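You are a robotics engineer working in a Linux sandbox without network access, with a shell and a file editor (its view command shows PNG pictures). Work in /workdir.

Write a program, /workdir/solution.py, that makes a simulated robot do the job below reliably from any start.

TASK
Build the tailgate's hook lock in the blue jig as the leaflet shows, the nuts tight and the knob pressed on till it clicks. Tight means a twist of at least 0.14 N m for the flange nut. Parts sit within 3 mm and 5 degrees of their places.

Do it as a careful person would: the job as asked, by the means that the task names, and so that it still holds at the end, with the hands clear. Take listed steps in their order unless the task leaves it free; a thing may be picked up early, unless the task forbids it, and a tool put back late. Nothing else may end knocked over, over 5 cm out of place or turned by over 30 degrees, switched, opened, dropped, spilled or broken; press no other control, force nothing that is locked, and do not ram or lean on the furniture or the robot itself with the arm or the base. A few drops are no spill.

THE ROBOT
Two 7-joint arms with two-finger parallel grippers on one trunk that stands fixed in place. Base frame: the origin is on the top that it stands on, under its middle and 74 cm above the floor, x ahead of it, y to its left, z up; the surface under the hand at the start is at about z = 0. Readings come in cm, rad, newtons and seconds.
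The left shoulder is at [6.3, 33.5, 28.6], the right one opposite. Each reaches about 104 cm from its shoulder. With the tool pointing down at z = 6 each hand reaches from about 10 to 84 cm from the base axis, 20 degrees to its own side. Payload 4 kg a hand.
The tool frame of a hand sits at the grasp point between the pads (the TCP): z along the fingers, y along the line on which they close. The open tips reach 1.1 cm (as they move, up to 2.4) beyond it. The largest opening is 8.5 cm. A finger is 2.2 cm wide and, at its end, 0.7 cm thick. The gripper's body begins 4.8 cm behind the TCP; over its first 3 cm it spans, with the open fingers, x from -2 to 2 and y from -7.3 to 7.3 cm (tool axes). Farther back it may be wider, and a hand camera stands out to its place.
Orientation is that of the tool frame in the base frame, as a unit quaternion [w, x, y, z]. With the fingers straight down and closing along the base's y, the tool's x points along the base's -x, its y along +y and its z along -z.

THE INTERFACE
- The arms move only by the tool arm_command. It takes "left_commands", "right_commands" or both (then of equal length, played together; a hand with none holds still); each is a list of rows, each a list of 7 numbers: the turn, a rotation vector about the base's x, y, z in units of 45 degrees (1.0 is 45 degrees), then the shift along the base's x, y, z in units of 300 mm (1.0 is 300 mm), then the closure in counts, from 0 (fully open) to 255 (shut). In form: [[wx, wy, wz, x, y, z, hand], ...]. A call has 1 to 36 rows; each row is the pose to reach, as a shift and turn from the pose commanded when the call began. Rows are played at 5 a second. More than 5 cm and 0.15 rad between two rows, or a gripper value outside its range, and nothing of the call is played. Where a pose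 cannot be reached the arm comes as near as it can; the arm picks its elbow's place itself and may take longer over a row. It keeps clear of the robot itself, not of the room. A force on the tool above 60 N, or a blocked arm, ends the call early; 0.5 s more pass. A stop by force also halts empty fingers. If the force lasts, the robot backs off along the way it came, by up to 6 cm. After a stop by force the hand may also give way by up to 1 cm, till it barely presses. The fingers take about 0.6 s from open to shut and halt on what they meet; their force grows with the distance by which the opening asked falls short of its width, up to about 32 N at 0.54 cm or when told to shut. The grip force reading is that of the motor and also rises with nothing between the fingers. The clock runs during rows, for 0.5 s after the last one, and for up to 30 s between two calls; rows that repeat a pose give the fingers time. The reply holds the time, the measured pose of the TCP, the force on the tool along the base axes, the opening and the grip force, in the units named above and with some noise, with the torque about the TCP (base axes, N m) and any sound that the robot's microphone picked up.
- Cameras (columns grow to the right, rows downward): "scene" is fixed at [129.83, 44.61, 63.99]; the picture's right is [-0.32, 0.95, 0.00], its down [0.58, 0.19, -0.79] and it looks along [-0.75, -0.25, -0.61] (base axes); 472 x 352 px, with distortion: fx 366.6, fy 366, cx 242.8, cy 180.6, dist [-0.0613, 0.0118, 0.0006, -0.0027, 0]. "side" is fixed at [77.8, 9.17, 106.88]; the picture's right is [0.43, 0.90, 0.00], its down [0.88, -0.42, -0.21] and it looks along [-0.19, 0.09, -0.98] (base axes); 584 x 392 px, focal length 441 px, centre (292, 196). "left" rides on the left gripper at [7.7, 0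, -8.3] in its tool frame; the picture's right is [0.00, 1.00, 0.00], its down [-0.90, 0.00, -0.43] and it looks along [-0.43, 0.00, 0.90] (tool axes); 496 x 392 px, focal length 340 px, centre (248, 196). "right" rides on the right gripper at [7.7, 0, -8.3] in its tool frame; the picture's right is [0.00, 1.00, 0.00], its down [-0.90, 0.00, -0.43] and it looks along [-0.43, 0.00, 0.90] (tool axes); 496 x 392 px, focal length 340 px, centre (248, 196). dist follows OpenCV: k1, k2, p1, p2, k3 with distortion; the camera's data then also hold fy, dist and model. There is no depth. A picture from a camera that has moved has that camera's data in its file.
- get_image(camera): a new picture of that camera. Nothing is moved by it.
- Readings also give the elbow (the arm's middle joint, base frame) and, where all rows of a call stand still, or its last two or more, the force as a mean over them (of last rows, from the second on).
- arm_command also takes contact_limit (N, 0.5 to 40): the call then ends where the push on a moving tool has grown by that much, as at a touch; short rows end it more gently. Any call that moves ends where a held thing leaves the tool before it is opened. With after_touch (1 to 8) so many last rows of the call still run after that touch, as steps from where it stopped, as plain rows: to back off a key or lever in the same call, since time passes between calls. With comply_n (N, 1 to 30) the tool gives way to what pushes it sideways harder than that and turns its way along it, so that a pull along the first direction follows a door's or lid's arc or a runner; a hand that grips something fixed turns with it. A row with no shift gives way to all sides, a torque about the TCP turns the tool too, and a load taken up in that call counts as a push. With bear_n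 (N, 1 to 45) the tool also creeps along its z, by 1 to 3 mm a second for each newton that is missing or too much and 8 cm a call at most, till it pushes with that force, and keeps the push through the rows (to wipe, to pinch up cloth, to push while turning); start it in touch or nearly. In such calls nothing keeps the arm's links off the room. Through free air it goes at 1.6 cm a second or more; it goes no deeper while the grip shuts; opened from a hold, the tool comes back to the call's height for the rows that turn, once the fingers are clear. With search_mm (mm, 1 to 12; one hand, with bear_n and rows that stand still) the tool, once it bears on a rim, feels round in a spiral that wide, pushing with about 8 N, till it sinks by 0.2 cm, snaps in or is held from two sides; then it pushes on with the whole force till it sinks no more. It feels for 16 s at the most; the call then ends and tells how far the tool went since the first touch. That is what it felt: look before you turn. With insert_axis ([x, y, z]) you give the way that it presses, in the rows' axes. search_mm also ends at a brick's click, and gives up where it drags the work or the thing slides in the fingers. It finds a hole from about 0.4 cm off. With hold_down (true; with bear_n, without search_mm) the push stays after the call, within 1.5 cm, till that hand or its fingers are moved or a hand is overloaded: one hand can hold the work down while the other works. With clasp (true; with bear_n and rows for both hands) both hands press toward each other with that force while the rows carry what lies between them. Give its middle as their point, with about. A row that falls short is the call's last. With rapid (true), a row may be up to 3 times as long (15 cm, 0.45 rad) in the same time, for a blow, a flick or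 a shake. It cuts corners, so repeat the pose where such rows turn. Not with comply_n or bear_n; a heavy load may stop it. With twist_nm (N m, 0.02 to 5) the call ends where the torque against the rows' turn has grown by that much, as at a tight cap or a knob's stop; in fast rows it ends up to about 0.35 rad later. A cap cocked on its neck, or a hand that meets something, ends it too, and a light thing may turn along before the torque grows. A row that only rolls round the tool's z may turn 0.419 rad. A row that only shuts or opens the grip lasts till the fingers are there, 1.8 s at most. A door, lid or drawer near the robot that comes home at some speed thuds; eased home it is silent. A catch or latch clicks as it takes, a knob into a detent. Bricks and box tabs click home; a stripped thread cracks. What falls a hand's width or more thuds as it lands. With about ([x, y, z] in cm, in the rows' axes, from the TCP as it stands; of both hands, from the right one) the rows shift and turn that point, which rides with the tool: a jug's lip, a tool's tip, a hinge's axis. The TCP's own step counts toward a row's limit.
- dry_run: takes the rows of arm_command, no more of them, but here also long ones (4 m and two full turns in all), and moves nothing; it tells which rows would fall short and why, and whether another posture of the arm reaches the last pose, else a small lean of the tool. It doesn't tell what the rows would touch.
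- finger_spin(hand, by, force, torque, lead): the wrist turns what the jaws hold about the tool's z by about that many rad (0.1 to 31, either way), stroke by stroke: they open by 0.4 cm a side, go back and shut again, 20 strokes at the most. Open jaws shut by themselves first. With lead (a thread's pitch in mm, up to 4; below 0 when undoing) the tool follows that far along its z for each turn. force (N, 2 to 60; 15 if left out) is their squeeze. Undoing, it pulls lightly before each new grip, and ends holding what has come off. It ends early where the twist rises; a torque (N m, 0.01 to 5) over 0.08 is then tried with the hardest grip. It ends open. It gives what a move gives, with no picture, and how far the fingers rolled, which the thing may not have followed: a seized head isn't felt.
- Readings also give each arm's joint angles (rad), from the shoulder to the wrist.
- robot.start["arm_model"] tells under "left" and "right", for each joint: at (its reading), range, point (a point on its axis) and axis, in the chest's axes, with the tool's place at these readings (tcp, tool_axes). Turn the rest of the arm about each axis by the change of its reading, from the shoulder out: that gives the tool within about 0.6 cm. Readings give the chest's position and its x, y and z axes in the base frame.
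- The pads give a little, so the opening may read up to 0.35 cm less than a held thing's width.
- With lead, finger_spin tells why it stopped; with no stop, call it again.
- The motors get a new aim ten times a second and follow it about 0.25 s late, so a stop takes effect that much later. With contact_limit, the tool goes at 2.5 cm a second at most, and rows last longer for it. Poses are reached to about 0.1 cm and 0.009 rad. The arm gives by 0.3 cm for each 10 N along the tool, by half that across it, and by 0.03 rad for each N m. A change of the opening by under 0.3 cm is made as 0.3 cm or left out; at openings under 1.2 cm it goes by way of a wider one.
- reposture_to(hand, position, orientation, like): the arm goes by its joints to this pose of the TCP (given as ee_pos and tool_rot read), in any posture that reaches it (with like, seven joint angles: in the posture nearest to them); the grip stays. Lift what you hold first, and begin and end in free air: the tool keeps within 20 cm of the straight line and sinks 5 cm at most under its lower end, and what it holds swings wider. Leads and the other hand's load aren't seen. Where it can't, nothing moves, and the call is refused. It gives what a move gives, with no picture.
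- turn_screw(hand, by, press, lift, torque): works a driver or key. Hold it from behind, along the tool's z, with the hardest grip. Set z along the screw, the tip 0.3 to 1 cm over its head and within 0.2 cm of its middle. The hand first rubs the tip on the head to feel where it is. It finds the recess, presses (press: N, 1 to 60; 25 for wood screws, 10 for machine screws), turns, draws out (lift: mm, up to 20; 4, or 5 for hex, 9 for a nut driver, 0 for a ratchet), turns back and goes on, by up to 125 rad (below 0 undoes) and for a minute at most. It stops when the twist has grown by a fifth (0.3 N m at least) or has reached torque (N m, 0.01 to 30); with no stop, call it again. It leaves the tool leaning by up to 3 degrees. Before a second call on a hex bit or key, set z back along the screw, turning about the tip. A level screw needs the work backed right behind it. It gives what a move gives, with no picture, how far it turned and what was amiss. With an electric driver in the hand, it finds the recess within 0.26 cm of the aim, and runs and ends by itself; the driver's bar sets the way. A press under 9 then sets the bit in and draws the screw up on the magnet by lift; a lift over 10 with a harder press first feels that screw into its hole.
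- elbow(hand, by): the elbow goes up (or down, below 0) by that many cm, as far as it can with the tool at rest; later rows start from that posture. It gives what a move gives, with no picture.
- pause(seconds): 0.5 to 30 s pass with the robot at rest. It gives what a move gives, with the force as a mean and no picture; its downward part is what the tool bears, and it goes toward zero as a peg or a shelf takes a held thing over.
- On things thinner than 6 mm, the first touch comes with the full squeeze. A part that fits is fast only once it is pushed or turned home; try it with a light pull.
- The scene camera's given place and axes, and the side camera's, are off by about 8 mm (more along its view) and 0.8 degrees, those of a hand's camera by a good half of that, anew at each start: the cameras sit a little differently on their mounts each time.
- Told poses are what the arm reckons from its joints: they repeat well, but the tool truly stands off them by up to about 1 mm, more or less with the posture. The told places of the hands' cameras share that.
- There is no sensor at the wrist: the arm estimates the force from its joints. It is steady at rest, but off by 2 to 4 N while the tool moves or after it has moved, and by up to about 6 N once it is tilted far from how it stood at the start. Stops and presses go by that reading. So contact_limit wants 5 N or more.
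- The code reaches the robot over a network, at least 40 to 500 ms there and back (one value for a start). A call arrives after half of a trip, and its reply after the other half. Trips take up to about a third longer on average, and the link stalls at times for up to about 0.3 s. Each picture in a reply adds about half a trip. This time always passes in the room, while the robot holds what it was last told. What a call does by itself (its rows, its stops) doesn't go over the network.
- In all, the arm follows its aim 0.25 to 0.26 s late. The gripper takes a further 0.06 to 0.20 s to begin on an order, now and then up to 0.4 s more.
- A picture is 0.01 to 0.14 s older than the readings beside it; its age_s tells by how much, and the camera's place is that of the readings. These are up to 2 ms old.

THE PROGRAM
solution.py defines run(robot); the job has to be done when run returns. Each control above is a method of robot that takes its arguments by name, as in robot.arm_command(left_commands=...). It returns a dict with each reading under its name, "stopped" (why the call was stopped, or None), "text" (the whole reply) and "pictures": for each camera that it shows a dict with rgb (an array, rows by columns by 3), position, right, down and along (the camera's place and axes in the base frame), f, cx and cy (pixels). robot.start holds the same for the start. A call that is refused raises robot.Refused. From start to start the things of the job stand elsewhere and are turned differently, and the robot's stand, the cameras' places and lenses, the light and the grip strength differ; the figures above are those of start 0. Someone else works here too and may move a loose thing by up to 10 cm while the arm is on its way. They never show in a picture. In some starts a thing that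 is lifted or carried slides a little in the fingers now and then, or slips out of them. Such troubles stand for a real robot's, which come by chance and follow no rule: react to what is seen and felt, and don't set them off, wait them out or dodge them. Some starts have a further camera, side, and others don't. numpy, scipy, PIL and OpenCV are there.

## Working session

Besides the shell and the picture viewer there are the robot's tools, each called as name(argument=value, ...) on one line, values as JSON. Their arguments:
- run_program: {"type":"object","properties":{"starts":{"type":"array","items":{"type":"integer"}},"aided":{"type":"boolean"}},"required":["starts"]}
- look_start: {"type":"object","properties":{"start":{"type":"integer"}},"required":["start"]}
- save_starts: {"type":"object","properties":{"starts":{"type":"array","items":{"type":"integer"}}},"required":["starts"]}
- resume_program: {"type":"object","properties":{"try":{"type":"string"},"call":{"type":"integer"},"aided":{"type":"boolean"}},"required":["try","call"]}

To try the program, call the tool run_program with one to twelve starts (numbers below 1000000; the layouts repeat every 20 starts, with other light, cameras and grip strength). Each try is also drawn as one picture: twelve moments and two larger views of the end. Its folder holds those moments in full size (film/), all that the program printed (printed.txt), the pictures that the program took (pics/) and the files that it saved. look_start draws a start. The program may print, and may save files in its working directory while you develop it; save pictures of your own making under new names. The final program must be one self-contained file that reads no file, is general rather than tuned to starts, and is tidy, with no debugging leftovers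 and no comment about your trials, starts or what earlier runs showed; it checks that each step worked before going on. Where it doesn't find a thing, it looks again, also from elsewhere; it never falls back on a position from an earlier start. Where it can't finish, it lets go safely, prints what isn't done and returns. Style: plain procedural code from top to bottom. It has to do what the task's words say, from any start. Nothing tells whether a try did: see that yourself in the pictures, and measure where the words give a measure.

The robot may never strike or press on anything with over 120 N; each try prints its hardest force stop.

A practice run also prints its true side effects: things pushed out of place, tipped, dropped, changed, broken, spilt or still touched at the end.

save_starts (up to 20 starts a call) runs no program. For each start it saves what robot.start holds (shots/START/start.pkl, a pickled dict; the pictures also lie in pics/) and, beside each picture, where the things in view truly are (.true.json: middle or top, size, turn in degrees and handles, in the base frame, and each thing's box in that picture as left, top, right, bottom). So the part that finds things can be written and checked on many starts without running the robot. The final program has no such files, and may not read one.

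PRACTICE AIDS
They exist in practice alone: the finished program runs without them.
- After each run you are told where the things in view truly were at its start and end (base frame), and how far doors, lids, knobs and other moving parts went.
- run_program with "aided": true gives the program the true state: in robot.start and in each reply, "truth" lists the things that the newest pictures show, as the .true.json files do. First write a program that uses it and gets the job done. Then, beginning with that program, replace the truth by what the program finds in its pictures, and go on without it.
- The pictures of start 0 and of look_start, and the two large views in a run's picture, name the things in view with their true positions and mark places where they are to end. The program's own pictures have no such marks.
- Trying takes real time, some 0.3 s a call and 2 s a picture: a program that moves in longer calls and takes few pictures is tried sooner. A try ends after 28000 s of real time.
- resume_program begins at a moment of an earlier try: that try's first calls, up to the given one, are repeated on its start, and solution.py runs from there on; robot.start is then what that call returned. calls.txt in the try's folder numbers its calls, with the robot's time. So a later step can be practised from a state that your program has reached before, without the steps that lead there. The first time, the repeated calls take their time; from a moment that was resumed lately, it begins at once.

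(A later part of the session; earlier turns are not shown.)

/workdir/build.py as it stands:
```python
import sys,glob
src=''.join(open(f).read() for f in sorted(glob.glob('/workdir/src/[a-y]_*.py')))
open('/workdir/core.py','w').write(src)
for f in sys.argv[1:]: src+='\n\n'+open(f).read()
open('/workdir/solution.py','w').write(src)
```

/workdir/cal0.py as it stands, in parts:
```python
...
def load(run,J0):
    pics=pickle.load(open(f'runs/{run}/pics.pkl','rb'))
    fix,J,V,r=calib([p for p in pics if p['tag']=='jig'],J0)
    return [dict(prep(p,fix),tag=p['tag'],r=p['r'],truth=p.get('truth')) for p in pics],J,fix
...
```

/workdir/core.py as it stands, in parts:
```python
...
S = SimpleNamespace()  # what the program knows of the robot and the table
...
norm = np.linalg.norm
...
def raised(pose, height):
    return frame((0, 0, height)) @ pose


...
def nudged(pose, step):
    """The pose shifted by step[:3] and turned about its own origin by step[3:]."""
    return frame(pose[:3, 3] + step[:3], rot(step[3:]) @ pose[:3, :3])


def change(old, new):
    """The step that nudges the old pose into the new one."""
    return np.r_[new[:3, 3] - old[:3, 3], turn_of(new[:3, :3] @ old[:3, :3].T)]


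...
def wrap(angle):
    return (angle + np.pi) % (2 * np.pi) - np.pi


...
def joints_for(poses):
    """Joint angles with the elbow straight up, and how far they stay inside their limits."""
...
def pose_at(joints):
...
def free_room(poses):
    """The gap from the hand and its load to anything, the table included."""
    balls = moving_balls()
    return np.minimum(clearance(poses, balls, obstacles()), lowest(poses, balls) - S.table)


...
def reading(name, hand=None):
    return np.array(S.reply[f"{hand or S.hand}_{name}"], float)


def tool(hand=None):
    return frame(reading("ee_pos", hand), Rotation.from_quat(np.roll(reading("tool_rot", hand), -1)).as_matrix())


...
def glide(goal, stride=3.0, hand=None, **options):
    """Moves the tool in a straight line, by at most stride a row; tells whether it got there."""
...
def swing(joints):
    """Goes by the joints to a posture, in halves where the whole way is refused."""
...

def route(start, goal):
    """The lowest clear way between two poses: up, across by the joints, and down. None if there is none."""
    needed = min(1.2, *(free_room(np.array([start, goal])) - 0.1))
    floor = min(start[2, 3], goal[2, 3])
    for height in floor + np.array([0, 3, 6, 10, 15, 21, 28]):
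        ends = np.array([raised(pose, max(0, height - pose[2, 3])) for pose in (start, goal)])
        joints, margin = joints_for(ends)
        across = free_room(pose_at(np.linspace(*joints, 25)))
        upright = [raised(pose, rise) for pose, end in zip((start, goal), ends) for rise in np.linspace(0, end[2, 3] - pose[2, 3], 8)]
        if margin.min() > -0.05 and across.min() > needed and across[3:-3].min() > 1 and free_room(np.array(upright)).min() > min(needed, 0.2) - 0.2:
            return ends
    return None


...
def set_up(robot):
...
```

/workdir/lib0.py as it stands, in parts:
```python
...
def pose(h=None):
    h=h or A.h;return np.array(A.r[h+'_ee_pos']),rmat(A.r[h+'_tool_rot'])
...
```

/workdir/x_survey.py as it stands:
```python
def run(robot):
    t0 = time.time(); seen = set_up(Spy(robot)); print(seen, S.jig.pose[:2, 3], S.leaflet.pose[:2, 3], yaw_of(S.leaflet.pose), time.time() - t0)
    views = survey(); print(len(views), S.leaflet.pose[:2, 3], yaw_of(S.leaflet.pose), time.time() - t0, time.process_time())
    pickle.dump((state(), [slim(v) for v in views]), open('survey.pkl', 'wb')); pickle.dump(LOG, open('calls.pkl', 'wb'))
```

run_program(starts=[9,12], aided=true)

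```text
start 9: the program crashed; ended at 7 s after 2 calls; force stops 0; side effects: none; picture: runs/007_start9/film.png
truly, at the start (base frame, cm): back plate middle [88.7, 13.8, 2.8], turned -130.0 degrees; lock hook middle [74.9, 31.6, 0.5], turned 81.0 degrees; lock lever middle [94.3, 31.4, 1.4], turned -176.0 degrees; link bar middle [63.0, 34.6, 0.4], turned 148.0 degrees; pivot bush middle [32.4, 30.3, 1.7], turned 156.0 degrees; thrust washer middle [51.0, 31.5, 1.4], turned 180.0 degrees; spacer collar middle [39.9, 3.8, 0.9], turned 137.0 degrees; link pin middle [27.5, 33.0, 3.9], turned 180.0 degrees; pivot bush middle [51.7, 26.1, 1.7], turned -60.0 degrees; thrust washer middle [45.0, 31.5, 1.4], turned 180.0 degrees; spacer collar middle [12.3, 23.0, 0.9], turned -51.0 degrees; link pin middle [22.0, 33.0, 3.9], turned -180.0 degrees; rubber buffer middle [20.0, 22.7, 1.7], turned 100.0 degrees; cover plate middle [17.4, -2.3, 1.2], turned -65.0 degrees; safety pin middle [27.3, 25.1, 0.8], turned -83.0 degrees; flange nut middle [0.3, 23.1, 0.7], turned 58.0 degrees
truly, at the end (base frame, cm): back plate middle [88.7, 13.8, 2.8], turned -130.0 degrees; lock hook middle [74.9, 31.6, 0.5], turned 81.0 degrees; lock lever middle [94.3, 31.4, 1.4], turned -176.0 degrees; link bar middle [63.0, 34.6, 0.4], turned 148.0 degrees; pivot bush middle [32.4, 30.3, 1.7], turned 156.0 degrees; thrust washer middle [51.0, 31.5, 1.4], turned 180.0 degrees; spacer collar middle [39.9, 3.8, 0.9], turned 137.0 degrees; link pin middle [27.5, 33.0, 3.9], turned 180.0 degrees; pivot bush middle [51.7, 26.1, 1.7], turned -60.0 degrees; thrust washer middle [45.0, 31.5, 1.4], turned 180.0 degrees; spacer collar middle [12.3, 23.0, 0.9], turned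 -51.0 degrees; link pin middle [22.0, 33.0, 3.9], turned -180.0 degrees; rubber buffer middle [20.0, 22.7, 1.7], turned 100.0 degrees; cover plate middle [17.4, -2.3, 1.2], turned -65.0 degrees; safety pin middle [27.3, 25.1, 0.8], turned -83.0 degrees; flange nut middle [0.3, 23.1, 0.7], turned 58.0 degrees
 line 203, in _run_module_as_main
  File "<frozen runpy>", line 88, in _run_code
  File "solution.py", line 858, in run
    views = survey(); print(len(views), S.leaflet.pose[:2, 3], yaw_of(S.leaflet.pose), time.time() - t0, time.process_time())
  File "solution.py", line 817, in survey
    views = view_jig()
  File "solution.py", line 792, in view_jig
    if joints_for(pose)[1] > 0.06 and free_room(pose[None])[0] > 1.5 and travel(pose):
                                                                         ~~~~~~^^^^^^
  File "solution.py", line 551, in travel
    return norm(change(start, S.home)[:3]) > 1 and route(S.home, goal) is not None and travel(S.home) and travel(goal)
                                                                                       ~~~~~~^^^^^^^^
  File "solution.py", line 551, in travel
    return norm(change(start, S.home)[:3]) > 1 and route(S.home, goal) is not None and travel(S.home) and travel(goal)
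                                                                                       ~~~~~~^^^^^^^^
  File "solution.py", line 551, in travel
    return norm(change(start, S.home)[:3]) > 1 and route(S.home, goal) is not None and travel(S.home) and travel(goal)
                                                                                       ~~~~~~^^^^^^^^
  [Previous line repeated 984 more times]
  File "solution.py", line 549, in travel
    ends = route(start, goal)
  File "solution.py", line 528, in route
    needed = min(1.2, *(free_room(np.array([start, goal])) - 0.1))
                        ~~~~~~~~~^^^^^^^^^^^^^^^^^^^^^^^^^
  File "solution.py", line 457, in free_room
    balls = moving_balls()
  File "solution.py", line 448, in moving_balls
    balls = hand_balls(opening())
                       ~~~~~~~^^
  File "solution.py", line 472, in opening
    return float(np.clip(reading("opening"), 0, OPEN))
                 ~~~~~~~^^^^^^^^^^^^^^^^^^^^^^^^^^^^^
    return _wrapfunc(a, 'clip', a_min, a_max, out=out, **kwargs)
    return bound(*args, **kwds)
RecursionError: maximum recursion depth exceeded

start 12: the program ran to its end; ended at 79 s after 43 calls; force stops 0; side effects: none; picture: runs/007_start12/film.png
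truly, at the start (base frame, cm): back plate middle [14.2, 0.6, 2.8], turned -62.0 degrees; lock hook middle [22.8, -28.0, 0.5], turned 33.0 degrees; lock lever middle [31.6, -7.0, 1.4], turned 60.0 degrees; link bar middle [37.8, -31.1, 0.4], turned 81.0 degrees; pivot bush middle [53.5, -26.1, 1.7], turned -173.0 degrees; thrust washer middle [49.0, -31.5, 1.4], turned 0.0 degrees; spacer collar middle [98.9, -7.8, 0.9], turned -48.0 degrees; link pin middle [72.5, -33.0, 3.9], turned 0.0 degrees; pivot bush middle [76.8, -28.0, 1.7], turned -122.0 degrees; thrust washer middle [54.8, -31.0, 1.4], turned 1.0 degrees; spacer collar middle [79.8, -23.5, 0.9], turned 58.0 degrees; link pin middle [78.0, -33.0, 3.9], turned 0.0 degrees; rubber buffer middle [60.9, -1.3, 1.7], turned 156.0 degrees; cover plate middle [85.5, -8.3, 1.2], turned -118.0 degrees; safety pin middle [65.2, -30.2, 0.8], turned -153.0 degrees; flange nut middle [70.8, -10.3, 0.7], turned 91.0 degrees
truly, at the end (base frame, cm): back plate middle [14.2, 0.6, 2.8], turned -62.0 degrees; lock hook middle [22.8, -28.0, 0.5], turned 33.0 degrees; lock lever middle [31.6, -7.0, 1.4], turned 60.0 degrees; link bar middle [37.8, -31.1, 0.4], turned 81.0 degrees; pivot bush middle [53.5, -26.1, 1.7], turned -173.0 degrees; thrust washer middle [49.0, -31.5, 1.4], turned 0.0 degrees; spacer collar middle [98.9, -7.8, 0.9], turned -48.0 degrees; link pin middle [72.5, -33.0, 3.9], turned 0.0 degrees; pivot bush middle [76.8, -28.0, 1.7], turned -122.0 degrees; thrust washer middle [54.8, -31.0, 1.4], turned 1.0 degrees; spacer collar middle [79.8, -23.5, 0.9], turned 58.0 degrees; link pin middle [78.0, -33.0, 3.9], turned 0.0 degrees; rubber buffer middle [60.9, -1.3, 1.7], turned 156.0 degrees; cover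 plate middle [85.5, -8.3, 1.2], turned -118.0 degrees; safety pin middle [65.2, -30.2, 0.8], turned -153.0 degrees; flange nut middle [70.8, -10.3, 0.7], turned 91.0 degrees
True [ 50.35 -16.1 ] [51.4  2.6] 0.018333333333333333 2.951319456100464
calibrated True 8 [ 50.043 -15.768   0.132] 0.0007655926771033076 [ 0.352 -0.185 -0.221  0.004  0.006  0.001] 0.8864058485362469
20 [50.333  3.1  ] 0.004999999999999984 66.52647757530212 7.638347343
```

```bash
cd /workdir; python3 - <<'E'
s=open('src/d_arm.py').read()
a=s.index('def route(');s=s[:a]+'''def route(start, now, goal):
    """The lowest clear way to a pose: up, across by the joints, and down. Gives its corners, or None."""
    needed = min(1.2, *(free_room(np.array([start, goal])) - 0.1))
    for height in min(start[2, 3], goal[2, 3]) + np.array([0, 3, 6, 10, 15, 21, 28]):
        ends = np.array([raised(pose, max(0, height - pose[2, 3])) for pose in (start, goal)])
        (first, last), margin = joints_for(ends)
        if margin[1] < 0 or (margin[0] < -0.05 and height > start[2, 3]):
            continue
        first = now + wrap(first - joints_for(start)[0])
        across = free_room(pose_at(np.linspace(first, last, 25)))
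        upright = np.vstack([np.linspace(pose, end, 8) for pose, end in zip((start, goal), ends)])
        if across[3:-3].min() > 1 and across.min() > needed - 0.3 and free_room(upright).min() > min(needed, 0.2) - 0.2:
            return ends
    return None


def travel(goal, detour=True):
    """Takes the tool to a pose without touching anything; tells whether it got there."""
    start, now = tool(), reading("joint angles")
    step = change(start, goal)
    if norm(step[:3]) < 14 and norm(step[3:]) < 1.3 and abs(joints_for(goal)[0] - now).max() < 1.4 and abs(now[2]) < 0.3:
        line = np.array([nudged(start, share * step) for share in np.linspace(0, 1, 12)])
        room = free_room(line)
        if room.min() > min(1.0, room[0] - 0.1, room[-1] - 0.1) and joints_for(line)[1].min() > 0.05:
            return glide(goal)
    ends = route(start, now, goal)
    if ends is None:
        return detour and travel(S.home, False) and travel(goal, False)
    if ends[0][2, 3] > start[2, 3] + 0.1 and not glide(ends[0]):
        return False
    return swing(joints_for(ends[1])[0]) and (ends[1][2, 3] < goal[2, 3] + 0.1 or glide(goal))
'''
open('src/d_arm.py','w').write(s)
E
python3 build.py dev.py x_survey.py; head -30 runs/007_start12/log.txt | cut -c1-170; cat > t.py <<'E'
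from core import *
import pickle
np.set_printoptions(precision=2,suppress=True)
for s in range(20):
    st=pickle.load(open(f'shots/{s}/start.pkl','rb'));set_up(SimpleNamespace(start=st));e=route(tool(),reading('joint angles'),S.home);print(s,tool()[:3,3],reading('joint angles'),free_room(tool()[None]),None if e is None else e[:,2,3])
E
python3 t.py
```

```text
1 t=4.3 arm_co   -> [46.01, -40.94, 30.99] F [0.5, -1.2, 0.3] op 8.53 0.1 
2 t=6.3 arm_co   -> [46.0, -40.94, 30.99] F [0.4, -1.3, 0.1] op 8.53 0.1 
3 t=10.0 repost   -> [41.18, -16.46, 11.67] F [-0.2, -0.4, 0.6] op 8.53 0.0 
4 image right
5 t=14.1 repost   -> [60.9, -20.16, 17.92] F [-1.1, 0.2, -1.7] op 8.53 0.2 
6 image right
7 t=16.6 arm_co 8r d=[-4.547  5.403 -8.743] w=[-0.325 -0.31   0.77 ] g=0  -> [56.41, -14.8, 9.2] F [0.8, -2.0, -0.7] op 8.53 0.2 
8 image right
9 t=21.8 repost   -> [47.39, -17.21, 26.2] F [0.5, -0.8, -1.6] op 8.53 0.1 
10 image right
11 t=23.8 arm_co 6r d=[ -0.458   2.856 -12.547] w=[-0.221  0.569 -0.   ] g=0  -> [46.87, -14.38, 13.59] F [0.9, 0.1, -0.1] op 8.53 0.1 
12 image right
13 t=30.2 repost   -> [40.32, -18.45, 9.42] F [0.5, 0.2, -1.5] op 8.53 0.0 
14 image right
15 t=33.9 repost   -> [52.09, -20.59, 19.83] F [-1.7, 1.4, -1.1] op 8.53 0.1 
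16 image right
17 t=36.3 arm_co 8r d=[ 6.885  4.658 -8.149] w=[-0.328 -0.308  0.77 ] g=0  -> [58.99, -15.94, 11.7] F [0.2, -0.6, -0.6] op 8.53 0.1 
18 image right
19 t=42.6 repost   -> [82.09, -34.1, 19.52] F [-1.5, -0.7, -0.8] op 8.53 0.1 
20 image right
21 t=45.2 repost   -> [84.03, -10.47, 19.55] F [-0.2, -0.3, -1.3] op 8.53 0.0 
22 image right
23 t=47.8 arm_co 5r d=[-13.063  -3.406   2.2  ] w=[-0.192  0.153  0.261] g=0  -> [70.97, -13.84, 21.71] F [-1.0, -0.1, -0.6] op 8.53 0.0 
24 image right
25 t=49.8 repost   -> [71.11, -31.34, 22.65] F [0.3, -0.6, -0.5] op 8.53 0.1 
26 image right
27 t=52.4 repost   -> [52.68, -27.69, 22.45] F [0.7, -1.1, 0.2] op 8.53 0.0 
28 image right
29 t=54.5 repost   -> [47.91, -7.58, 22.63] F [-0.3, -0.1, 0.3] op 8.53 0.0 
30 image right
0 [48.   40.37 30.87] [ 0.55  0.41  1.08  1.53 -0.36  1.41 -2.59] [2.] [30.87 24.  ]
1 [ 42.09 -46.47  29.41] [ 0.44  0.29  1.05  1.7  -0.26  1.31 -2.48] [2.] [29.41 24.  ]
2 [53.71 41.75 26.69] [ 0.41  0.59  1.03  1.43 -0.51  1.4  -2.52] [2.] [26.69 24.  ]
3 [ 40.01 -36.81  30.9 ] [ 1.93 -0.68  1.32  1.78  0.66  1.56  2.46] [2.] [30.9 24. ]
4 [40.35 36.39 33.11] [ 1.96 -0.69  1.27  1.72  0.66  1.64  2.44] [2.] [33.11 24.  ]
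5 [40.22 48.12 31.58] [ 0.34  0.21  0.94  1.67 -0.17  1.34 -2.52] [2.] [31.58 24.  ]
6 [41.69 34.86 29.95] [ 2.08 -0.82  1.26  1.76  0.78  1.66  2.29] [2.] [29.95 24.  ]
7 [41.42 47.09 26.32] [ 0.22  0.26  0.76  1.77 -0.19  1.19 -2.54] [2.] [26.32 24.  ]
8 [56.4  44.24 25.37] [ 0.22  0.61  0.79  1.33 -0.43  1.37 -2.58] [2.] [25.37 24.  ]
9 [41.98 34.58 35.47] [-1.02  0.63 -1.71  1.55  0.62  1.67  2.48] [2.] [35.47 24.  ]
10 [43.15 44.37 35.33] [ 0.18  0.19  0.6   1.52 -0.11  1.46 -2.72] [2.] [35.33 24.  ]
11 [46.31 46.21 26.48] [ 0.34  0.41  0.95  1.65 -0.34  1.26 -2.47] [2.] [26.48 24.  ]
12 [ 45.99 -40.97  31.  ] [ 0.6   0.37  1.14  1.59 -0.34  1.4  -2.57] [2.] [31. 24.]
13 [ 48.75 -44.46  26.18] [ 0.32  0.44  0.86  1.59 -0.34  1.27 -2.54] [2.] [26.18 24.  ]
14 [42.14 46.47 26.32] [ 0.2   0.26  0.71  1.76 -0.18  1.19 -2.58] [2.] [26.32 24.  ]
15 [41.39 54.91 28.55] [-0.17  0.29  0.52  1.61 -0.15  1.27 -2.43] [2.] [28.55 24.  ]
16 [ 43.68 -51.86  26.09] [-0.01  0.34  0.63  1.65 -0.21  1.22 -2.46] [2.] [26.09 24.  ]
17 [ 47.03 -48.64  34.07] [ 0.25  0.38  0.93  1.41 -0.3   1.5  -2.48] [2.] [34.07 24.  ]
18 [48.41 45.07 25.99] [ 0.38  0.48  1.01  1.6  -0.41  1.3  -2.45] [2.] [25.99 24.  ]
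19 [45.39 44.42 34.47] [ 0.09  0.24  0.49  1.48 -0.12  1.45 -2.73] [2.] [34.47 24.  ]
```

```bash
cd /workdir && ls && wc -l src/* && cat src/a_base.py src/b_parts.py
```

```text
D.pkl
build.py
cal.pkl
cal0.py
cal2.pkl
core.py
dev.py
e.py
geo.py
jig.pkl
lib0.py
mont.py
pics
runs
shapes_dev.py
shots
solution.py
src
start0
t.py
t2.py
v
vis0.py
x_survey.py
  151 src/a_base.py
   69 src/b_parts.py
  119 src/c_see.py
  217 src/d_arm.py
  246 src/e_look.py
   26 src/g_run.py
  828 total
"""Builds the tailgate's hook lock in the blue jig, step by step as the leaflet shows.

The arm on the jig's side does the work, guided by its hand camera. Lengths are in cm, angles in
rad, and a pose is a 4 x 4 matrix.
"""
from types import SimpleNamespace

import cv2
import numpy as np
from scipy.spatial import ConvexHull
from scipy.spatial.transform import Rotation

S = SimpleNamespace()  # what the program knows of the robot and the table
UP = np.array([0.0, 0.0, 1.0])
inv = np.linalg.inv
norm = np.linalg.norm


# ---------------------------------------------------------------- Geometry

def rot(vector):
    return Rotation.from_rotvec(vector).as_matrix()


def turn_of(matrix):
    return Rotation.from_matrix(matrix).as_rotvec()


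def about(axis, angle):
    """Rotation about x, y or z (0, 1 or 2); an array of angles gives an array of rotations."""
    return rot(np.asarray(angle, float)[..., None] * np.eye(3)[axis])


def frame(place=(0, 0, 0), turn=np.eye(3)):
    pose = np.zeros(np.broadcast_shapes(np.shape(place)[:-1], np.shape(turn)[:-2]) + (4, 4))
    pose[..., :3, :3], pose[..., :3, 3], pose[..., 3, 3] = turn, place, 1
    return pose


def flat(x, y, z, yaw=0.0):
    return frame((x, y, z), about(2, yaw))


def raised(pose, height):
    return frame((0, 0, height)) @ pose


def apply(pose, points):
    points = np.asarray(points, float)
    if pose.ndim == 2:
        return points @ pose[:3, :3].T + pose[:3, 3]
    return points @ pose[:, :3, :3].transpose(0, 2, 1) + pose[:, None, :3, 3]


def nudged(pose, step):
    """The pose shifted by step[:3] and turned about its own origin by step[3:]."""
    return frame(pose[:3, 3] + step[:3], rot(step[3:]) @ pose[:3, :3])


def change(old, new):
    """The step that nudges the old pose into the new one."""
    return np.r_[new[:3, 3] - old[:3, 3], turn_of(new[:3, :3] @ old[:3, :3].T)]


def yaw_of(pose):
    return np.arctan2(pose[1, 0], pose[0, 0])


def unit(vectors):
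    return vectors / (norm(vectors, axis=-1, keepdims=True) + 1e-12)


def wrap(angle):
    return (angle + np.pi) % (2 * np.pi) - np.pi


# ---------------------------------------------------------------- Shapes made of convex pieces

def ring(x, y, radius, z, count=32):
    angle = np.arange(count) * 2 * np.pi / count
    return np.c_[x + radius * np.cos(angle), y + radius * np.sin(angle), np.full(count, z)]


def lathe(profile, x=0.0, y=0.0, count=32):
    """A turned piece, from (radius, z) pairs."""
    return np.vstack([ring(x, y, radius, z, count) for radius, z in profile])


def slab(discs, low, high):
    """A flat piece stretched round (x, y, radius) discs."""
    return np.vstack([ring(x, y, radius, z) for x, y, radius in discs for z in (low, high)])


def box(x0, x1, y0, y1, z0, z1):
    return np.array([[x, y, z] for x in (x0, x1) for y in (y0, y1) for z in (z0, z1)], float)


def planes_of(piece):
    return np.unique(ConvexHull(piece).equations.round(5), axis=0)


def depth_in(planes, points):
    """How deep the points lie in a convex piece; below zero outside."""
    return -(points @ planes[:, :3].T + planes[:, 3]).max(1)


def hull_edges(piece, spacing):
    """Rows of (point, direction, one face's normal, the other's) along a piece's edges."""
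    hull, rows = ConvexHull(piece), []
    for face, (corners, others) in enumerate(zip(hull.simplices, hull.neighbors)):
        for k, other in enumerate(others):
            first, second = hull.equations[[face, other], :3]
            if other < face or first @ second > 0.9999:
                continue
            a, b = piece[corners[k - 1]], piece[corners[k - 2]]
            count = max(1, round(norm(b - a) / spacing))
            for share in (np.arange(count) + 0.5) / count:
                rows.append([a + share * (b - a), unit(b - a), first, second])
    return np.array(rows)


def hull_skin(piece, spacing):
    """Rows of (point, normal) spread over a piece's faces."""
    hull, random = ConvexHull(piece), np.random.default_rng(0)
    corners = piece[hull.simplices]
    area = norm(np.cross(corners[:, 1] - corners[:, 0], corners[:, 2] - corners[:, 0]), axis=1)
    face = random.choice(len(area), int(hull.area / spacing ** 2) + 1, p=area / area.sum())
    points = np.einsum("nk,nkd->nd", random.dirichlet([1, 1, 1], len(face)), corners[face])
    return np.stack([points, hull.equations[face, :3]], 1)


def shape(pieces, holes=(), spacing=0.2):
    """Edges and skin of a body made of convex pieces; holes are (x, y, radius, z of the rim)."""
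    planes = [planes_of(piece) for piece in pieces]
    edges, skin = [], []
    for k, piece in enumerate(pieces):
        rim, face = hull_edges(piece, spacing), hull_skin(piece, 1.5 * spacing)
        for other in planes[:k] + planes[k + 1:]:
            for side, across in ((2, 3), (3, 2)):
                outside = rim[:, 0] + 0.03 * rim[:, side] - 0.005 * rim[:, across]
                rim = rim[(depth_in(other, outside) < 0) | (abs(rim[:, side, 2]) > 0.95)]
            face = face[depth_in(other, face[:, 0] + 0.03 * face[:, 1]) < 0]
        edges.append(rim)
        skin.append(face)
    skin = np.vstack(skin)
    for x, y, radius, z in holes:
        out = ring(0, 0, 1, 0, max(16, int(2 * np.pi * radius / spacing)))
        edges.append(np.stack([out * radius + (x, y, z), np.cross(UP, out), 0 * out + UP, -out], 1))
        skin = skin[norm(skin[:, 0, :2] - (x, y), axis=1) > radius]
    return SimpleNamespace(pieces=pieces, planes=planes, edges=np.vstack(edges), skin=skin,
                           corners=np.vstack(pieces))


# ---------------------------------------------------------------- The parts and their places

STUDS = [(-4.2, 0.0), (4.2, 0.0), (0.0, 2.6)]  # for the hook, the lever and the buffer
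TAILS = [(-3.4, -3.2), (3.4, -3.2)]
PIN_HOLE = (7.3, 0.0)
NEST = flat(0, 0.15, 1.0)  # the back plate in the jig


def tube(outer, inner, height):
    return shape([lathe([(outer, 0), (outer, height)])], [(0, 0, inner, height)], 0.15)


def jig_shape():
    blocks = [box(x - 1.46, x + 1.46, y - 0.29, y + 0.29, 0.9, 1.5) for x in (-4.55, 5.5) for y in (-5.09, 5.09)]
    stops = [box(-7.73, -7.16, -3.39, -1.15, 0.9, 1.5), box(8.77, 9.34, -4.09, -2.15, 0.9, 1.5)]
    striker = [lathe([(2.7, 0.9), (2.7, 1.68)], -10.8, 0.15), lathe([(0.8, 1.4), (0.8, 3.1), (0.56, 3.6)], -10.8, 0.15)]
    fork = [box(9.65, 13, -1.62, 1.92, 0.9, 1.68), box(9.73, 10.83, 1.35, 1.85, 1.4, 2.31),
            box(9.73, 10.83, -1.55, -1.05, 1.4, 2.31)]
    bolts = [lathe([(0.83, 0.9), (0.83, 1.23)], x, y) for x in (-13.73, 13.73) for y in (-5.56, 5.56)]
    return shape([box(-15, 15, -6.8, 6.8, 0, 1)] + blocks + stops + striker + fork + bolts, spacing=0.3)


def hook_shape():
    spine = [(0, 0), (-2.87, 1.25), (-6.7, 1.87), (-7.57, 1.64), (-8.27, 0.94), (-8.5, 0), (-8.27, -0.94)]
    arm = [slab([(*a, 0.98), (*b, 0.98)], 0, 1) for a, b in zip(spine, spine[1:])]
    return shape([slab([(0, 0, 1.71), (0.8, -3.2, 1.11)], 0, 1)] + arm, [(0, 0, 0.84, 1), (0.8, -3.2, 0.43, 1)])


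def lever_shape():
    pieces = [slab([(0, 0, 1.71), (-0.8, -3.2, 1.11)], 0, 1), slab([(0, 0, 1), (8, 0, 1)], 0, 1),
              lathe([(0.5, 0.9), (0.5, 2.4), (0.38, 2.8)], 8, 0)]
    return shape(pieces, [(0, 0, 0.84, 1), (-0.8, -3.2, 0.43, 1), (3.1, 0, 0.45, 1)])


def back_shape():
    studs = [lathe([(0.49, 0.1), (0.49, 5.15), (0.39, 5.48)], x, y) for x, y in STUDS]
    return shape([box(-7.02, 8.62, -4.8, 4.5, 0, 0.25), box(-7.02, 8.62, 4.26, 4.5, 0.1, 2.83)] + studs,
                 [(*PIN_HOLE, 0.45, 0.25)], 0.25)


def cover_shape():
    sheet = slab([(x, y, 0.65) for x in (-5.38, 7.98) for y in (-3.87, 3.27)], 0, 0.25)
    return shape([sheet, box(-2.5, 2.5, -4.78, -4.54, 0, 2.35)],
                 [(x, y, 0.53, 0.25) for x, y in STUDS] + [(*PIN_HOLE, 0.45, 0.25)], 0.25)


def make_shapes():
    return {
        "jig": jig_shape(),
        "leaflet": shape([np.array([[x, y + d, z] for x in (-21, 21) for y, z in ((0, 0.3), (14.5, 28.3)) for d in (0, 0.2)])], spacing=0.8),
        "pin block": shape([box(-8.1, 8.1, -1.8, 1.8, 0, 4.2)], spacing=0.4),
        "washer stand": shape([box(-5, 5, -2, 2, 0, 0.3)] + [box(x - 0.7, x + 0.7, -2, 2, 0.1, 1.2) for x in (-3, 3)], spacing=0.3),
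        "back plate": back_shape(),
        "buffer": tube(1.09, 0.55, 3.3),
        "bush": tube(0.79, 0.53, 3.3),
        "washer": tube(1.48, 0.86, 0.4),
        "lever": lever_shape(),
        "hook": hook_shape(),
        "link bar": shape([slab([(-3.4, 0, 1.01), (3.4, 0, 1.01)], 0, 0.8)], [(x, 0, 0.43, 0.8) for x in (-3.4, 3.4)]),
        "link pin": shape([lathe([(0.79, 1.7), (0.79, 2.55), (0.7, 2.7)]), lathe([(0.28, 0), (0.39, 0.3), (0.39, 1.75)])], spacing=0.15),
        "collar": tube(1.25, 0.85, 1.8),
        "cover plate": cover_shape(),
        "nut": shape([lathe([(1.08, 0), (1.08, 0.2)]), lathe([(0.98, 0.1), (0.98, 1.4)], count=6)], [(0, 0, 0.5, 1.4)], 0.15),
        "safety pin": shape([lathe([(0.24, 0), (0.38, 0.45), (0.38, 3.85)]), lathe([(0.7, 3.8), (0.7, 4.85)]),
                             lathe([(1.1, 4.8), (1.1, 5.6), (0.88, 5.8)])], spacing=0.15),
        "knob": shape([lathe([(0.87, 0), (0.87, 0.9)]), lathe([(0.87, 0.86), (1.39, 1.88), (1.5, 2.6), (1.2, 3.3)])], spacing=0.15),
    }
```

```bash
cd /workdir && cat src/c_see.py src/d_arm.py
```

```text
# ---------------------------------------------------------------- Matching shapes to pictures

def project(view, points):
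    local = apply(inv(view.camera), points)
    return local[..., :2] / np.maximum(local[..., 2:], 0.1) * view.focal + view.centre


def in_picture(view, pixels, border=3):
    return ((pixels > border) & (pixels < np.array(view.image.shape[1::-1]) - 1 - border)).all(-1)


def sample(image, pixels):
    return cv2.remap(image, pixels.astype(np.float32), None, cv2.INTER_CUBIC,
                     borderMode=cv2.BORDER_REPLICATE)


def solids(body, pose):
    """The planes of a placed body's pieces, each set with a ball that holds the piece."""
    return [(planes @ inv(pose), apply(pose, piece.mean(0)), norm(piece - piece.mean(0), axis=1).max())
            for planes, piece in zip(body.planes, body.pieces)]


def hidden(points, eye, blockers):
    """Which points a blocker hides from the eye."""
    covered, ray = np.zeros(len(points), bool), unit(points - eye)
    for planes, middle, radius in blockers:
        along = ray @ (middle - eye)
        near = np.flatnonzero(~covered & ((middle - eye) @ (middle - eye) - along ** 2 < radius ** 2))
        if len(near):
            here = points[near] @ planes[:, :3].T + planes[:, 3] + 0.015
            there = planes[:, :3] @ eye + planes[:, 3] + 0.015
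            cut = here / np.where(here == there, 1e-9, here - there)
            covered[near] = (~((here > 0) & (there > 0)).any(1)
                             & (np.where(here > 0, cut, 0).max(1) < np.where(there > 0, cut, 1).min(1)))
    return covered


def visible(body, pose, view, rows, blockers):
    """Of rows that begin with a point and a direction on a body, those in view, in the base frame."""
    points, directions = apply(pose, rows[:, 0]), rows[:, 1] @ pose[:3, :3].T
    seen = in_picture(view, project(view, points))
    seen[seen] = ~hidden(points[seen], view.camera[:3, 3], [*view.blockers, *solids(body, pose), *blockers])
    return points[seen], directions[seen]


def contour(body, eye):
    """The edges that show from an eye in the body's frame: its silhouette and its sharp creases."""
    points, _, first, second = body.edges.transpose(1, 0, 2)
    front, back = (((eye - points) * normal).sum(1) > 0 for normal in (first, second))
    return body.edges[(front != back) | (front & ((first * second).sum(1) < 0.8))]


def outline(body, pose, view, blockers=()):
    return visible(body, pose, view, contour(body, apply(inv(pose), view.camera[:3, 3])), blockers)


def contrast(step, level):
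    """The strength of a colour step; a change of hue counts for more than one of shade."""
    shade = step.mean(-1, keepdims=True)
    return np.sqrt(shade[..., 0] ** 2 + 4 * ((step - shade) ** 2).mean(-1)) / (level + 20)


def seek_edges(view, points, directions, reach):
    """Seeks an edge within reach pixels across each point.

    Gives how far off it is, how a shift of the point changes that, and how clear the edge is.
    """
    if not len(points):
        return np.zeros(0), np.zeros((0, 3)), np.zeros(0)
    pixels = project(view, points)
    along = unit(project(view, points + 0.01 * directions) - pixels)
    across = np.c_[-along[:, 1], along[:, 0]]
    steps = np.arange(-reach - 1.5, reach + 1.6, 0.5)
    lines = pixels[:, None] + steps[:, None] * across[:, None]
    profile = sum(sample(view.image, lines + k * along[:, None]) for k in (-1, 0, 1)) / 3
    strength = contrast(profile[:, 2:] - profile[:, :-2], profile.mean((1, 2))[:, None])
    peaks = (strength[:, 1:-1] >= strength[:, :-2]) & (strength[:, 1:-1] > strength[:, 2:])
    best = np.argmax(peaks * np.minimum(strength[:, 1:-1], 0.15) * np.exp(-(steps[2:-2] / reach) ** 2), 1)
    row = np.arange(len(points))
    before, peak, after = strength[row, best], strength[row, best + 1], strength[row, best + 2]
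    offset = steps[2:-2][best] + 0.25 * (before - after) / np.minimum(before - 2 * peak + after, -1e-9)
    found = peaks[row, best] & (peak > 0.025)
    local = apply(inv(view.camera), points)
    slope = np.c_[across, -(across * local[:, :2]).sum(1) / local[:, 2]] * view.focal / local[:, 2:]
    return found * offset, slope @ view.camera[:3, :3].T, found * np.minimum(peak / 0.08, 1)


def solve(slopes, offsets, weights, reach, slack, drift):
    """The step that best explains the offsets, leaves outliers out and keeps the drift in its slack."""
    step, stiffness = np.zeros(len(slack)), 1 / np.square(slack)
    for scale in np.geomspace(reach, max(0.45, reach / 6), 8):
        pull = slopes.T * weights / (1 + ((offsets - slopes @ step) / scale) ** 2)
        step = np.linalg.solve(pull @ slopes + np.diag(stiffness), pull @ offsets - stiffness * drift)
    return step


def fit(body, pose, views, slack, reaches=(5, 3, 2, 1.5), blockers=()):
    """Moves a body until its outline lies on the edges in the views."""
    start = pose
    for reach in reaches:
        found = []
        for view in views:
            points, directions = outline(body, pose, view, blockers)
            offset, slope, weight = seek_edges(view, points, directions, reach)
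            found.append(np.c_[slope, np.cross(points - pose[:3, 3], slope), offset, weight])
        found = np.vstack(found)
        pose = nudged(pose, solve(found[:, :6], found[:, 6], found[:, 7], reach, slack, change(start, pose)))
    return pose


def support(body, pose, views, blockers=()):
    """The share of a body's outline that lies on edges in the views."""
    hits = [np.zeros(1)]
    for view in views:
        offset, _, weight = seek_edges(view, *outline(body, pose, view, blockers), 2)
        hits.append(np.minimum(1, 1.5 * weight) * (abs(offset) < 1.1))
    return np.concatenate(hits).mean()


# ---------------------------------------------------------------- The arm and the hand

UPPER_ARM, FOREARM, WRIST = 42.08, 31.43, 30.95
LOWEST = np.array([-3.05, -2.2, -3.05, 0.04, -3.05, -2.04, -3.05])
HIGHEST = np.array([3.05, 2.2, 3.05, 2.53, 3.05, 2.04, 3.05])
HALF_TURN = np.diag([-1.0, -1.0, 1.0])
MOUNT = frame((7.7, 0, -8.35), about(2, np.pi / 2) @ about(0, np.radians(-25.5)))  # the hand camera
OPEN = 8.5


def shoulder():
    return np.array([6.0, 33.0 * S.side, 28.57])


def joints_for(poses):
    """Joint angles with the elbow straight up, and how far they stay inside their limits."""
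    arm = poses[..., :3, 3] - WRIST * poses[..., :3, 2] - shoulder()
    span, swing = norm(arm, axis=-1), np.arctan2(arm[..., 1], arm[..., 0])
    bend = np.arccos(np.clip((span ** 2 - UPPER_ARM ** 2 - FOREARM ** 2) / (2 * UPPER_ARM * FOREARM), -1, 1))
    pitch = np.arccos(arm[..., 2] / span) - np.arctan2(FOREARM * np.sin(bend), UPPER_ARM + FOREARM * np.cos(bend))
    rest = about(1, -pitch - bend) @ about(2, -swing) @ poses[..., :3, :3] @ HALF_TURN
    roll = np.arctan(rest[..., 1, 2] / (rest[..., 0, 2] + 1e-12))
    rest = about(2, -roll) @ rest
    nod, spin = np.arctan2(rest[..., 0, 2], rest[..., 2, 2]), np.arctan2(rest[..., 1, 0], rest[..., 1, 1])
    joints = np.stack([-S.side * swing, pitch, 0 * pitch, bend, S.side * roll, nod, S.side * spin], -1)
    margin = np.minimum(joints - LOWEST, HIGHEST - joints) * (1, 1, 1, 3, 1, 1, 1)
    return joints, np.minimum(margin.min(-1), (UPPER_ARM + FOREARM - 0.6 - span) / 6)


def pose_at(joints):
    turn = about(2, -S.side * joints[..., 0]) @ about(1, joints[..., 1])
    place = shoulder() + UPPER_ARM * turn[..., 2]
    turn = turn @ about(2, S.side * joints[..., 2]) @ about(1, joints[..., 3])
    place = place + FOREARM * turn[..., 2]
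    turn = turn @ about(2, S.side * joints[..., 4]) @ about(1, joints[..., 5]) @ about(2, S.side * joints[..., 6])
    return frame(place + WRIST * turn[..., 2], turn @ HALF_TURN)


def attitude(yaw, lean):
    """The tool pointing down with its camera towards yaw; a lean lifts the camera's side."""
    return about(2, yaw) @ about(1, -np.asarray(lean)) @ np.diag([1.0, -1.0, -1.0])


def tip_at(opening):
    """How far the finger tips reach beyond the TCP."""
    return np.sqrt(5.75 ** 2 - (opening / 2 - 0.57) ** 2) - 3.3


def finger_solids(opening):
    """The fingers as they block the hand camera's view, in the tool frame."""
    tip, y = tip_at(opening), opening / 2
    finger = [box(-1.2, 1.2, y - 0.06, y + 0.8, tip - 3.8, tip + 0.1), box(-1.05, 1.05, y + 0.1, y + 1.5, tip - 4, tip - 0.5),
              np.vstack([box(-1.5, 1.5, y, y + 1.7, tip - 5, tip - 3.6), box(-1.7, 1.7, y, y + 3.2, tip - 5.6, tip - 4.3),
                         box(-2, 2, 0.6, 7.3, -9.5, -7.6)])]
    pieces = [piece * (1, side, 1) for piece in finger for side in (1, -1)]
    return SimpleNamespace(pieces=pieces, planes=[planes_of(piece) for piece in pieces])


def hand_balls(opening):
    """The hand as rows of (x, y, z, radius) in the tool frame."""
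    tip, y = tip_at(opening), opening / 2
    balls = [(x, y + out, tip - back, 0) for x in np.linspace(-1.1, 1.1, 5) for out in (0, 0.7) for back in (0, 0.7, 1.5, 2.5, 3.5)]
    balls += [(x, y + 1.35, tip - back, 0) for x in (-0.9, 0, 0.9) for back in (0.65, 1.5, 2.5, 3.5)]
    knuckle = np.array([y + 2.3, tip - 5.2])
    links = [*np.linspace((y + 0.9, tip - 4.5), knuckle, 3), *np.linspace(knuckle, (y / 3 + 5.2, -8.4), 4)[1:]]
    balls += [(x, *link, 0.95) for x in (-0.8, 0.8) for link in links]
    balls += [(x, across, -6.2, 1.4) for x in (-0.8, 0.8) for across in (0.7, 2.1)]
    balls += [(5.5, 3.2, -16.3, 2.8)]
    balls = np.array(balls)
    body = [(0, 0, -z, 4.6) for z in (11, 14, 18, 22, 26)] + [(0, 0, -WRIST, 5.5)]
    return np.vstack([balls, balls * (1, -1, 1, 1), body, [(8.3, 0, -10.4, 2.4), (5, 0, -11.5, 1.5), (-4.5, 0, -10.7, 2.9), (5.5, 0, -16.3, 2.8)]])


def own_solids():
    """The robot's mast and pedestals, and the room that the resting arm takes."""
    pieces = [lathe([(5.5, 0), (5.5, 8)]), box(-10, 8.6, -3.6, 3.6, 7.5, 13), lathe([(3, 0), (3, 90)], count=12),
              lathe([(5, 0), (5, 36)], 6, 33 * S.side, 16), box(-20, 70, -60, -21, 0, 90) * (1, S.side, 1)]
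    return solids(SimpleNamespace(pieces=pieces, planes=[planes_of(piece) for piece in pieces]), np.eye(4))


def obstacles(*but):
    """Solids of all that stands about, but for the given things."""
    return S.own + [solid for thing in S.things if not any(thing is other for other in (S.held, *but))
                    for solid in solids(S.shapes[thing.kind], thing.pose)]


def clearance(poses, balls, around, most=2.0):
    """For each pose, the least gap between the balls and the solids around; the table is left out."""
    points = apply(poses, balls[:, :3])
    gaps, radii = np.full(points.shape[:2], most), np.broadcast_to(balls[:, 3], points.shape[:2])
    low, high = points.min(0) - balls[:, 3:], points.max(0) + balls[:, 3:]
    for planes, middle, radius in around:
        which = np.flatnonzero(norm(np.clip(middle, low, high) - middle, axis=1) < radius + most)
        if len(which):
            pose, ball = np.nonzero(norm(points[:, which] - middle, axis=2) < radius + most + balls[which, 3])
            near = (pose, which[ball])
            gaps[near] = np.minimum(gaps[near], -depth_in(planes, points[near]) - radii[near])
    return gaps.min(1)


def lowest(poses, balls):
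    return (poses[:, 2, :3] @ balls[:, :3].T + poses[:, 2, 3:] - balls[:, 3]).min(1)


def moving_balls():
    """The hand as it is now, with what it holds."""
    balls = hand_balls(opening())
    if S.held is None:
        return balls
    points = apply(S.grip, S.shapes[S.held.kind].edges[::4, 0])
    return np.vstack([balls, np.c_[points, np.zeros(len(points))]])


def free_room(poses):
    """The gap from the hand and its load to anything, the table included."""
    balls = moving_balls()
    return np.minimum(clearance(poses, balls, obstacles()), lowest(poses, balls) - S.table)


# ---------------------------------------------------------------- Moving

def reading(name, hand=None):
    return np.array(S.reply[f"{hand or S.hand}_{name}"], float)


def tool(hand=None):
    return frame(reading("ee_pos", hand), Rotation.from_quat(np.roll(reading("tool_rot", hand), -1)).as_matrix())


def opening():
    return float(np.clip(reading("opening"), 0, OPEN))


def counts(width):
    return int(np.clip(round((8.55 - width) / 0.0337), 0, 255))


def play(steps, hand=None, **options):
    """Plays rows, each a shift and a turn from the present pose; tells whether they ran to their end."""
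    rows = [[*map(float, step[3:] / (np.pi / 4)), *map(float, step[:3] / 30), S.closure] for step in steps]
    S.reply = S.robot.arm_command(**{f"{hand or S.hand}_commands": rows}, **options)
    return not S.reply["stopped"]


def glide(goal, stride=3.0, hand=None, **options):
    """Moves the tool in a straight line, by at most stride a row; tells whether it got there."""
    while True:
        step = change(tool(hand), goal)
        rows = int(max(norm(step[:3]) / stride, norm(step[3:]) / 0.12)) + 1
        if not play([step * k / rows for k in range(1, min(rows, 36) + 1)], hand, **options):
            return False
        if rows <= 36:
            return True


def home_in(goal):
    """Glides to a pose in free air and takes out what is left of the error."""
    for _ in range(3):
        error = change(tool(), goal)
        if norm(error[:3]) < 0.025 and norm(error[3:]) < 0.002:
            break
        if not glide(goal, 2.0):
            return False
    return norm(change(tool(), goal)[:3]) < 0.2


def set_fingers(width):
    if counts(width) != S.closure:
        S.closure = counts(width)
        play(np.zeros((2, 6)))


def swing(joints):
    """Goes by the joints to a posture, in halves where the whole way is refused."""
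    now, goal = reading("joint angles"), pose_at(joints)
    try:
        S.reply = S.robot.reposture_to(
            hand=S.hand, position=goal[:3, 3].tolist(), like=np.clip(joints, LOWEST, HIGHEST).tolist(),
            orientation=np.roll(Rotation.from_matrix(goal[:3, :3]).as_quat(), 1).tolist())
    except S.robot.Refused:
        return abs(joints - now).max() > 0.3 and swing((now + joints) / 2) and swing(joints)
    return not S.reply["stopped"]


def route(start, now, goal):
    """The lowest clear way to a pose: up, across by the joints, and down. Gives its corners, or None."""
    needed = min(1.2, *(free_room(np.array([start, goal])) - 0.1))
    for height in min(start[2, 3], goal[2, 3]) + np.array([0, 3, 6, 10, 15, 21, 28]):
        ends = np.array([raised(pose, max(0, height - pose[2, 3])) for pose in (start, goal)])
        (first, last), margin = joints_for(ends)
        if margin[1] < 0 or (margin[0] < -0.05 and height > start[2, 3]):
            continue
        first = now + wrap(first - joints_for(start)[0])
        across = free_room(pose_at(np.linspace(first, last, 25)))
        upright = np.vstack([np.linspace(pose, end, 8) for pose, end in zip((start, goal), ends)])
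        if across[3:-3].min() > 1 and across.min() > needed - 0.3 and free_room(upright).min() > min(needed, 0.2) - 0.2:
            return ends
    return None


def travel(goal, detour=True):
    """Takes the tool to a pose without touching anything; tells whether it got there."""
    start, now = tool(), reading("joint angles")
    step = change(start, goal)
    if norm(step[:3]) < 14 and norm(step[3:]) < 1.3 and abs(joints_for(goal)[0] - now).max() < 1.4 and abs(now[2]) < 0.3:
        line = np.array([nudged(start, share * step) for share in np.linspace(0, 1, 12)])
        room = free_room(line)
        if room.min() > min(1.0, room[0] - 0.1, room[-1] - 0.1) and joints_for(line)[1].min() > 0.05:
            return glide(goal)
    ends = route(start, now, goal)
    if ends is None:
        return detour and travel(S.home, False) and travel(goal, False)
    if ends[0][2, 3] > start[2, 3] + 0.1 and not glide(ends[0]):
        return False
    return swing(joints_for(ends[1])[0]) and (ends[1][2, 3] < goal[2, 3] + 0.1 or glide(goal))
```

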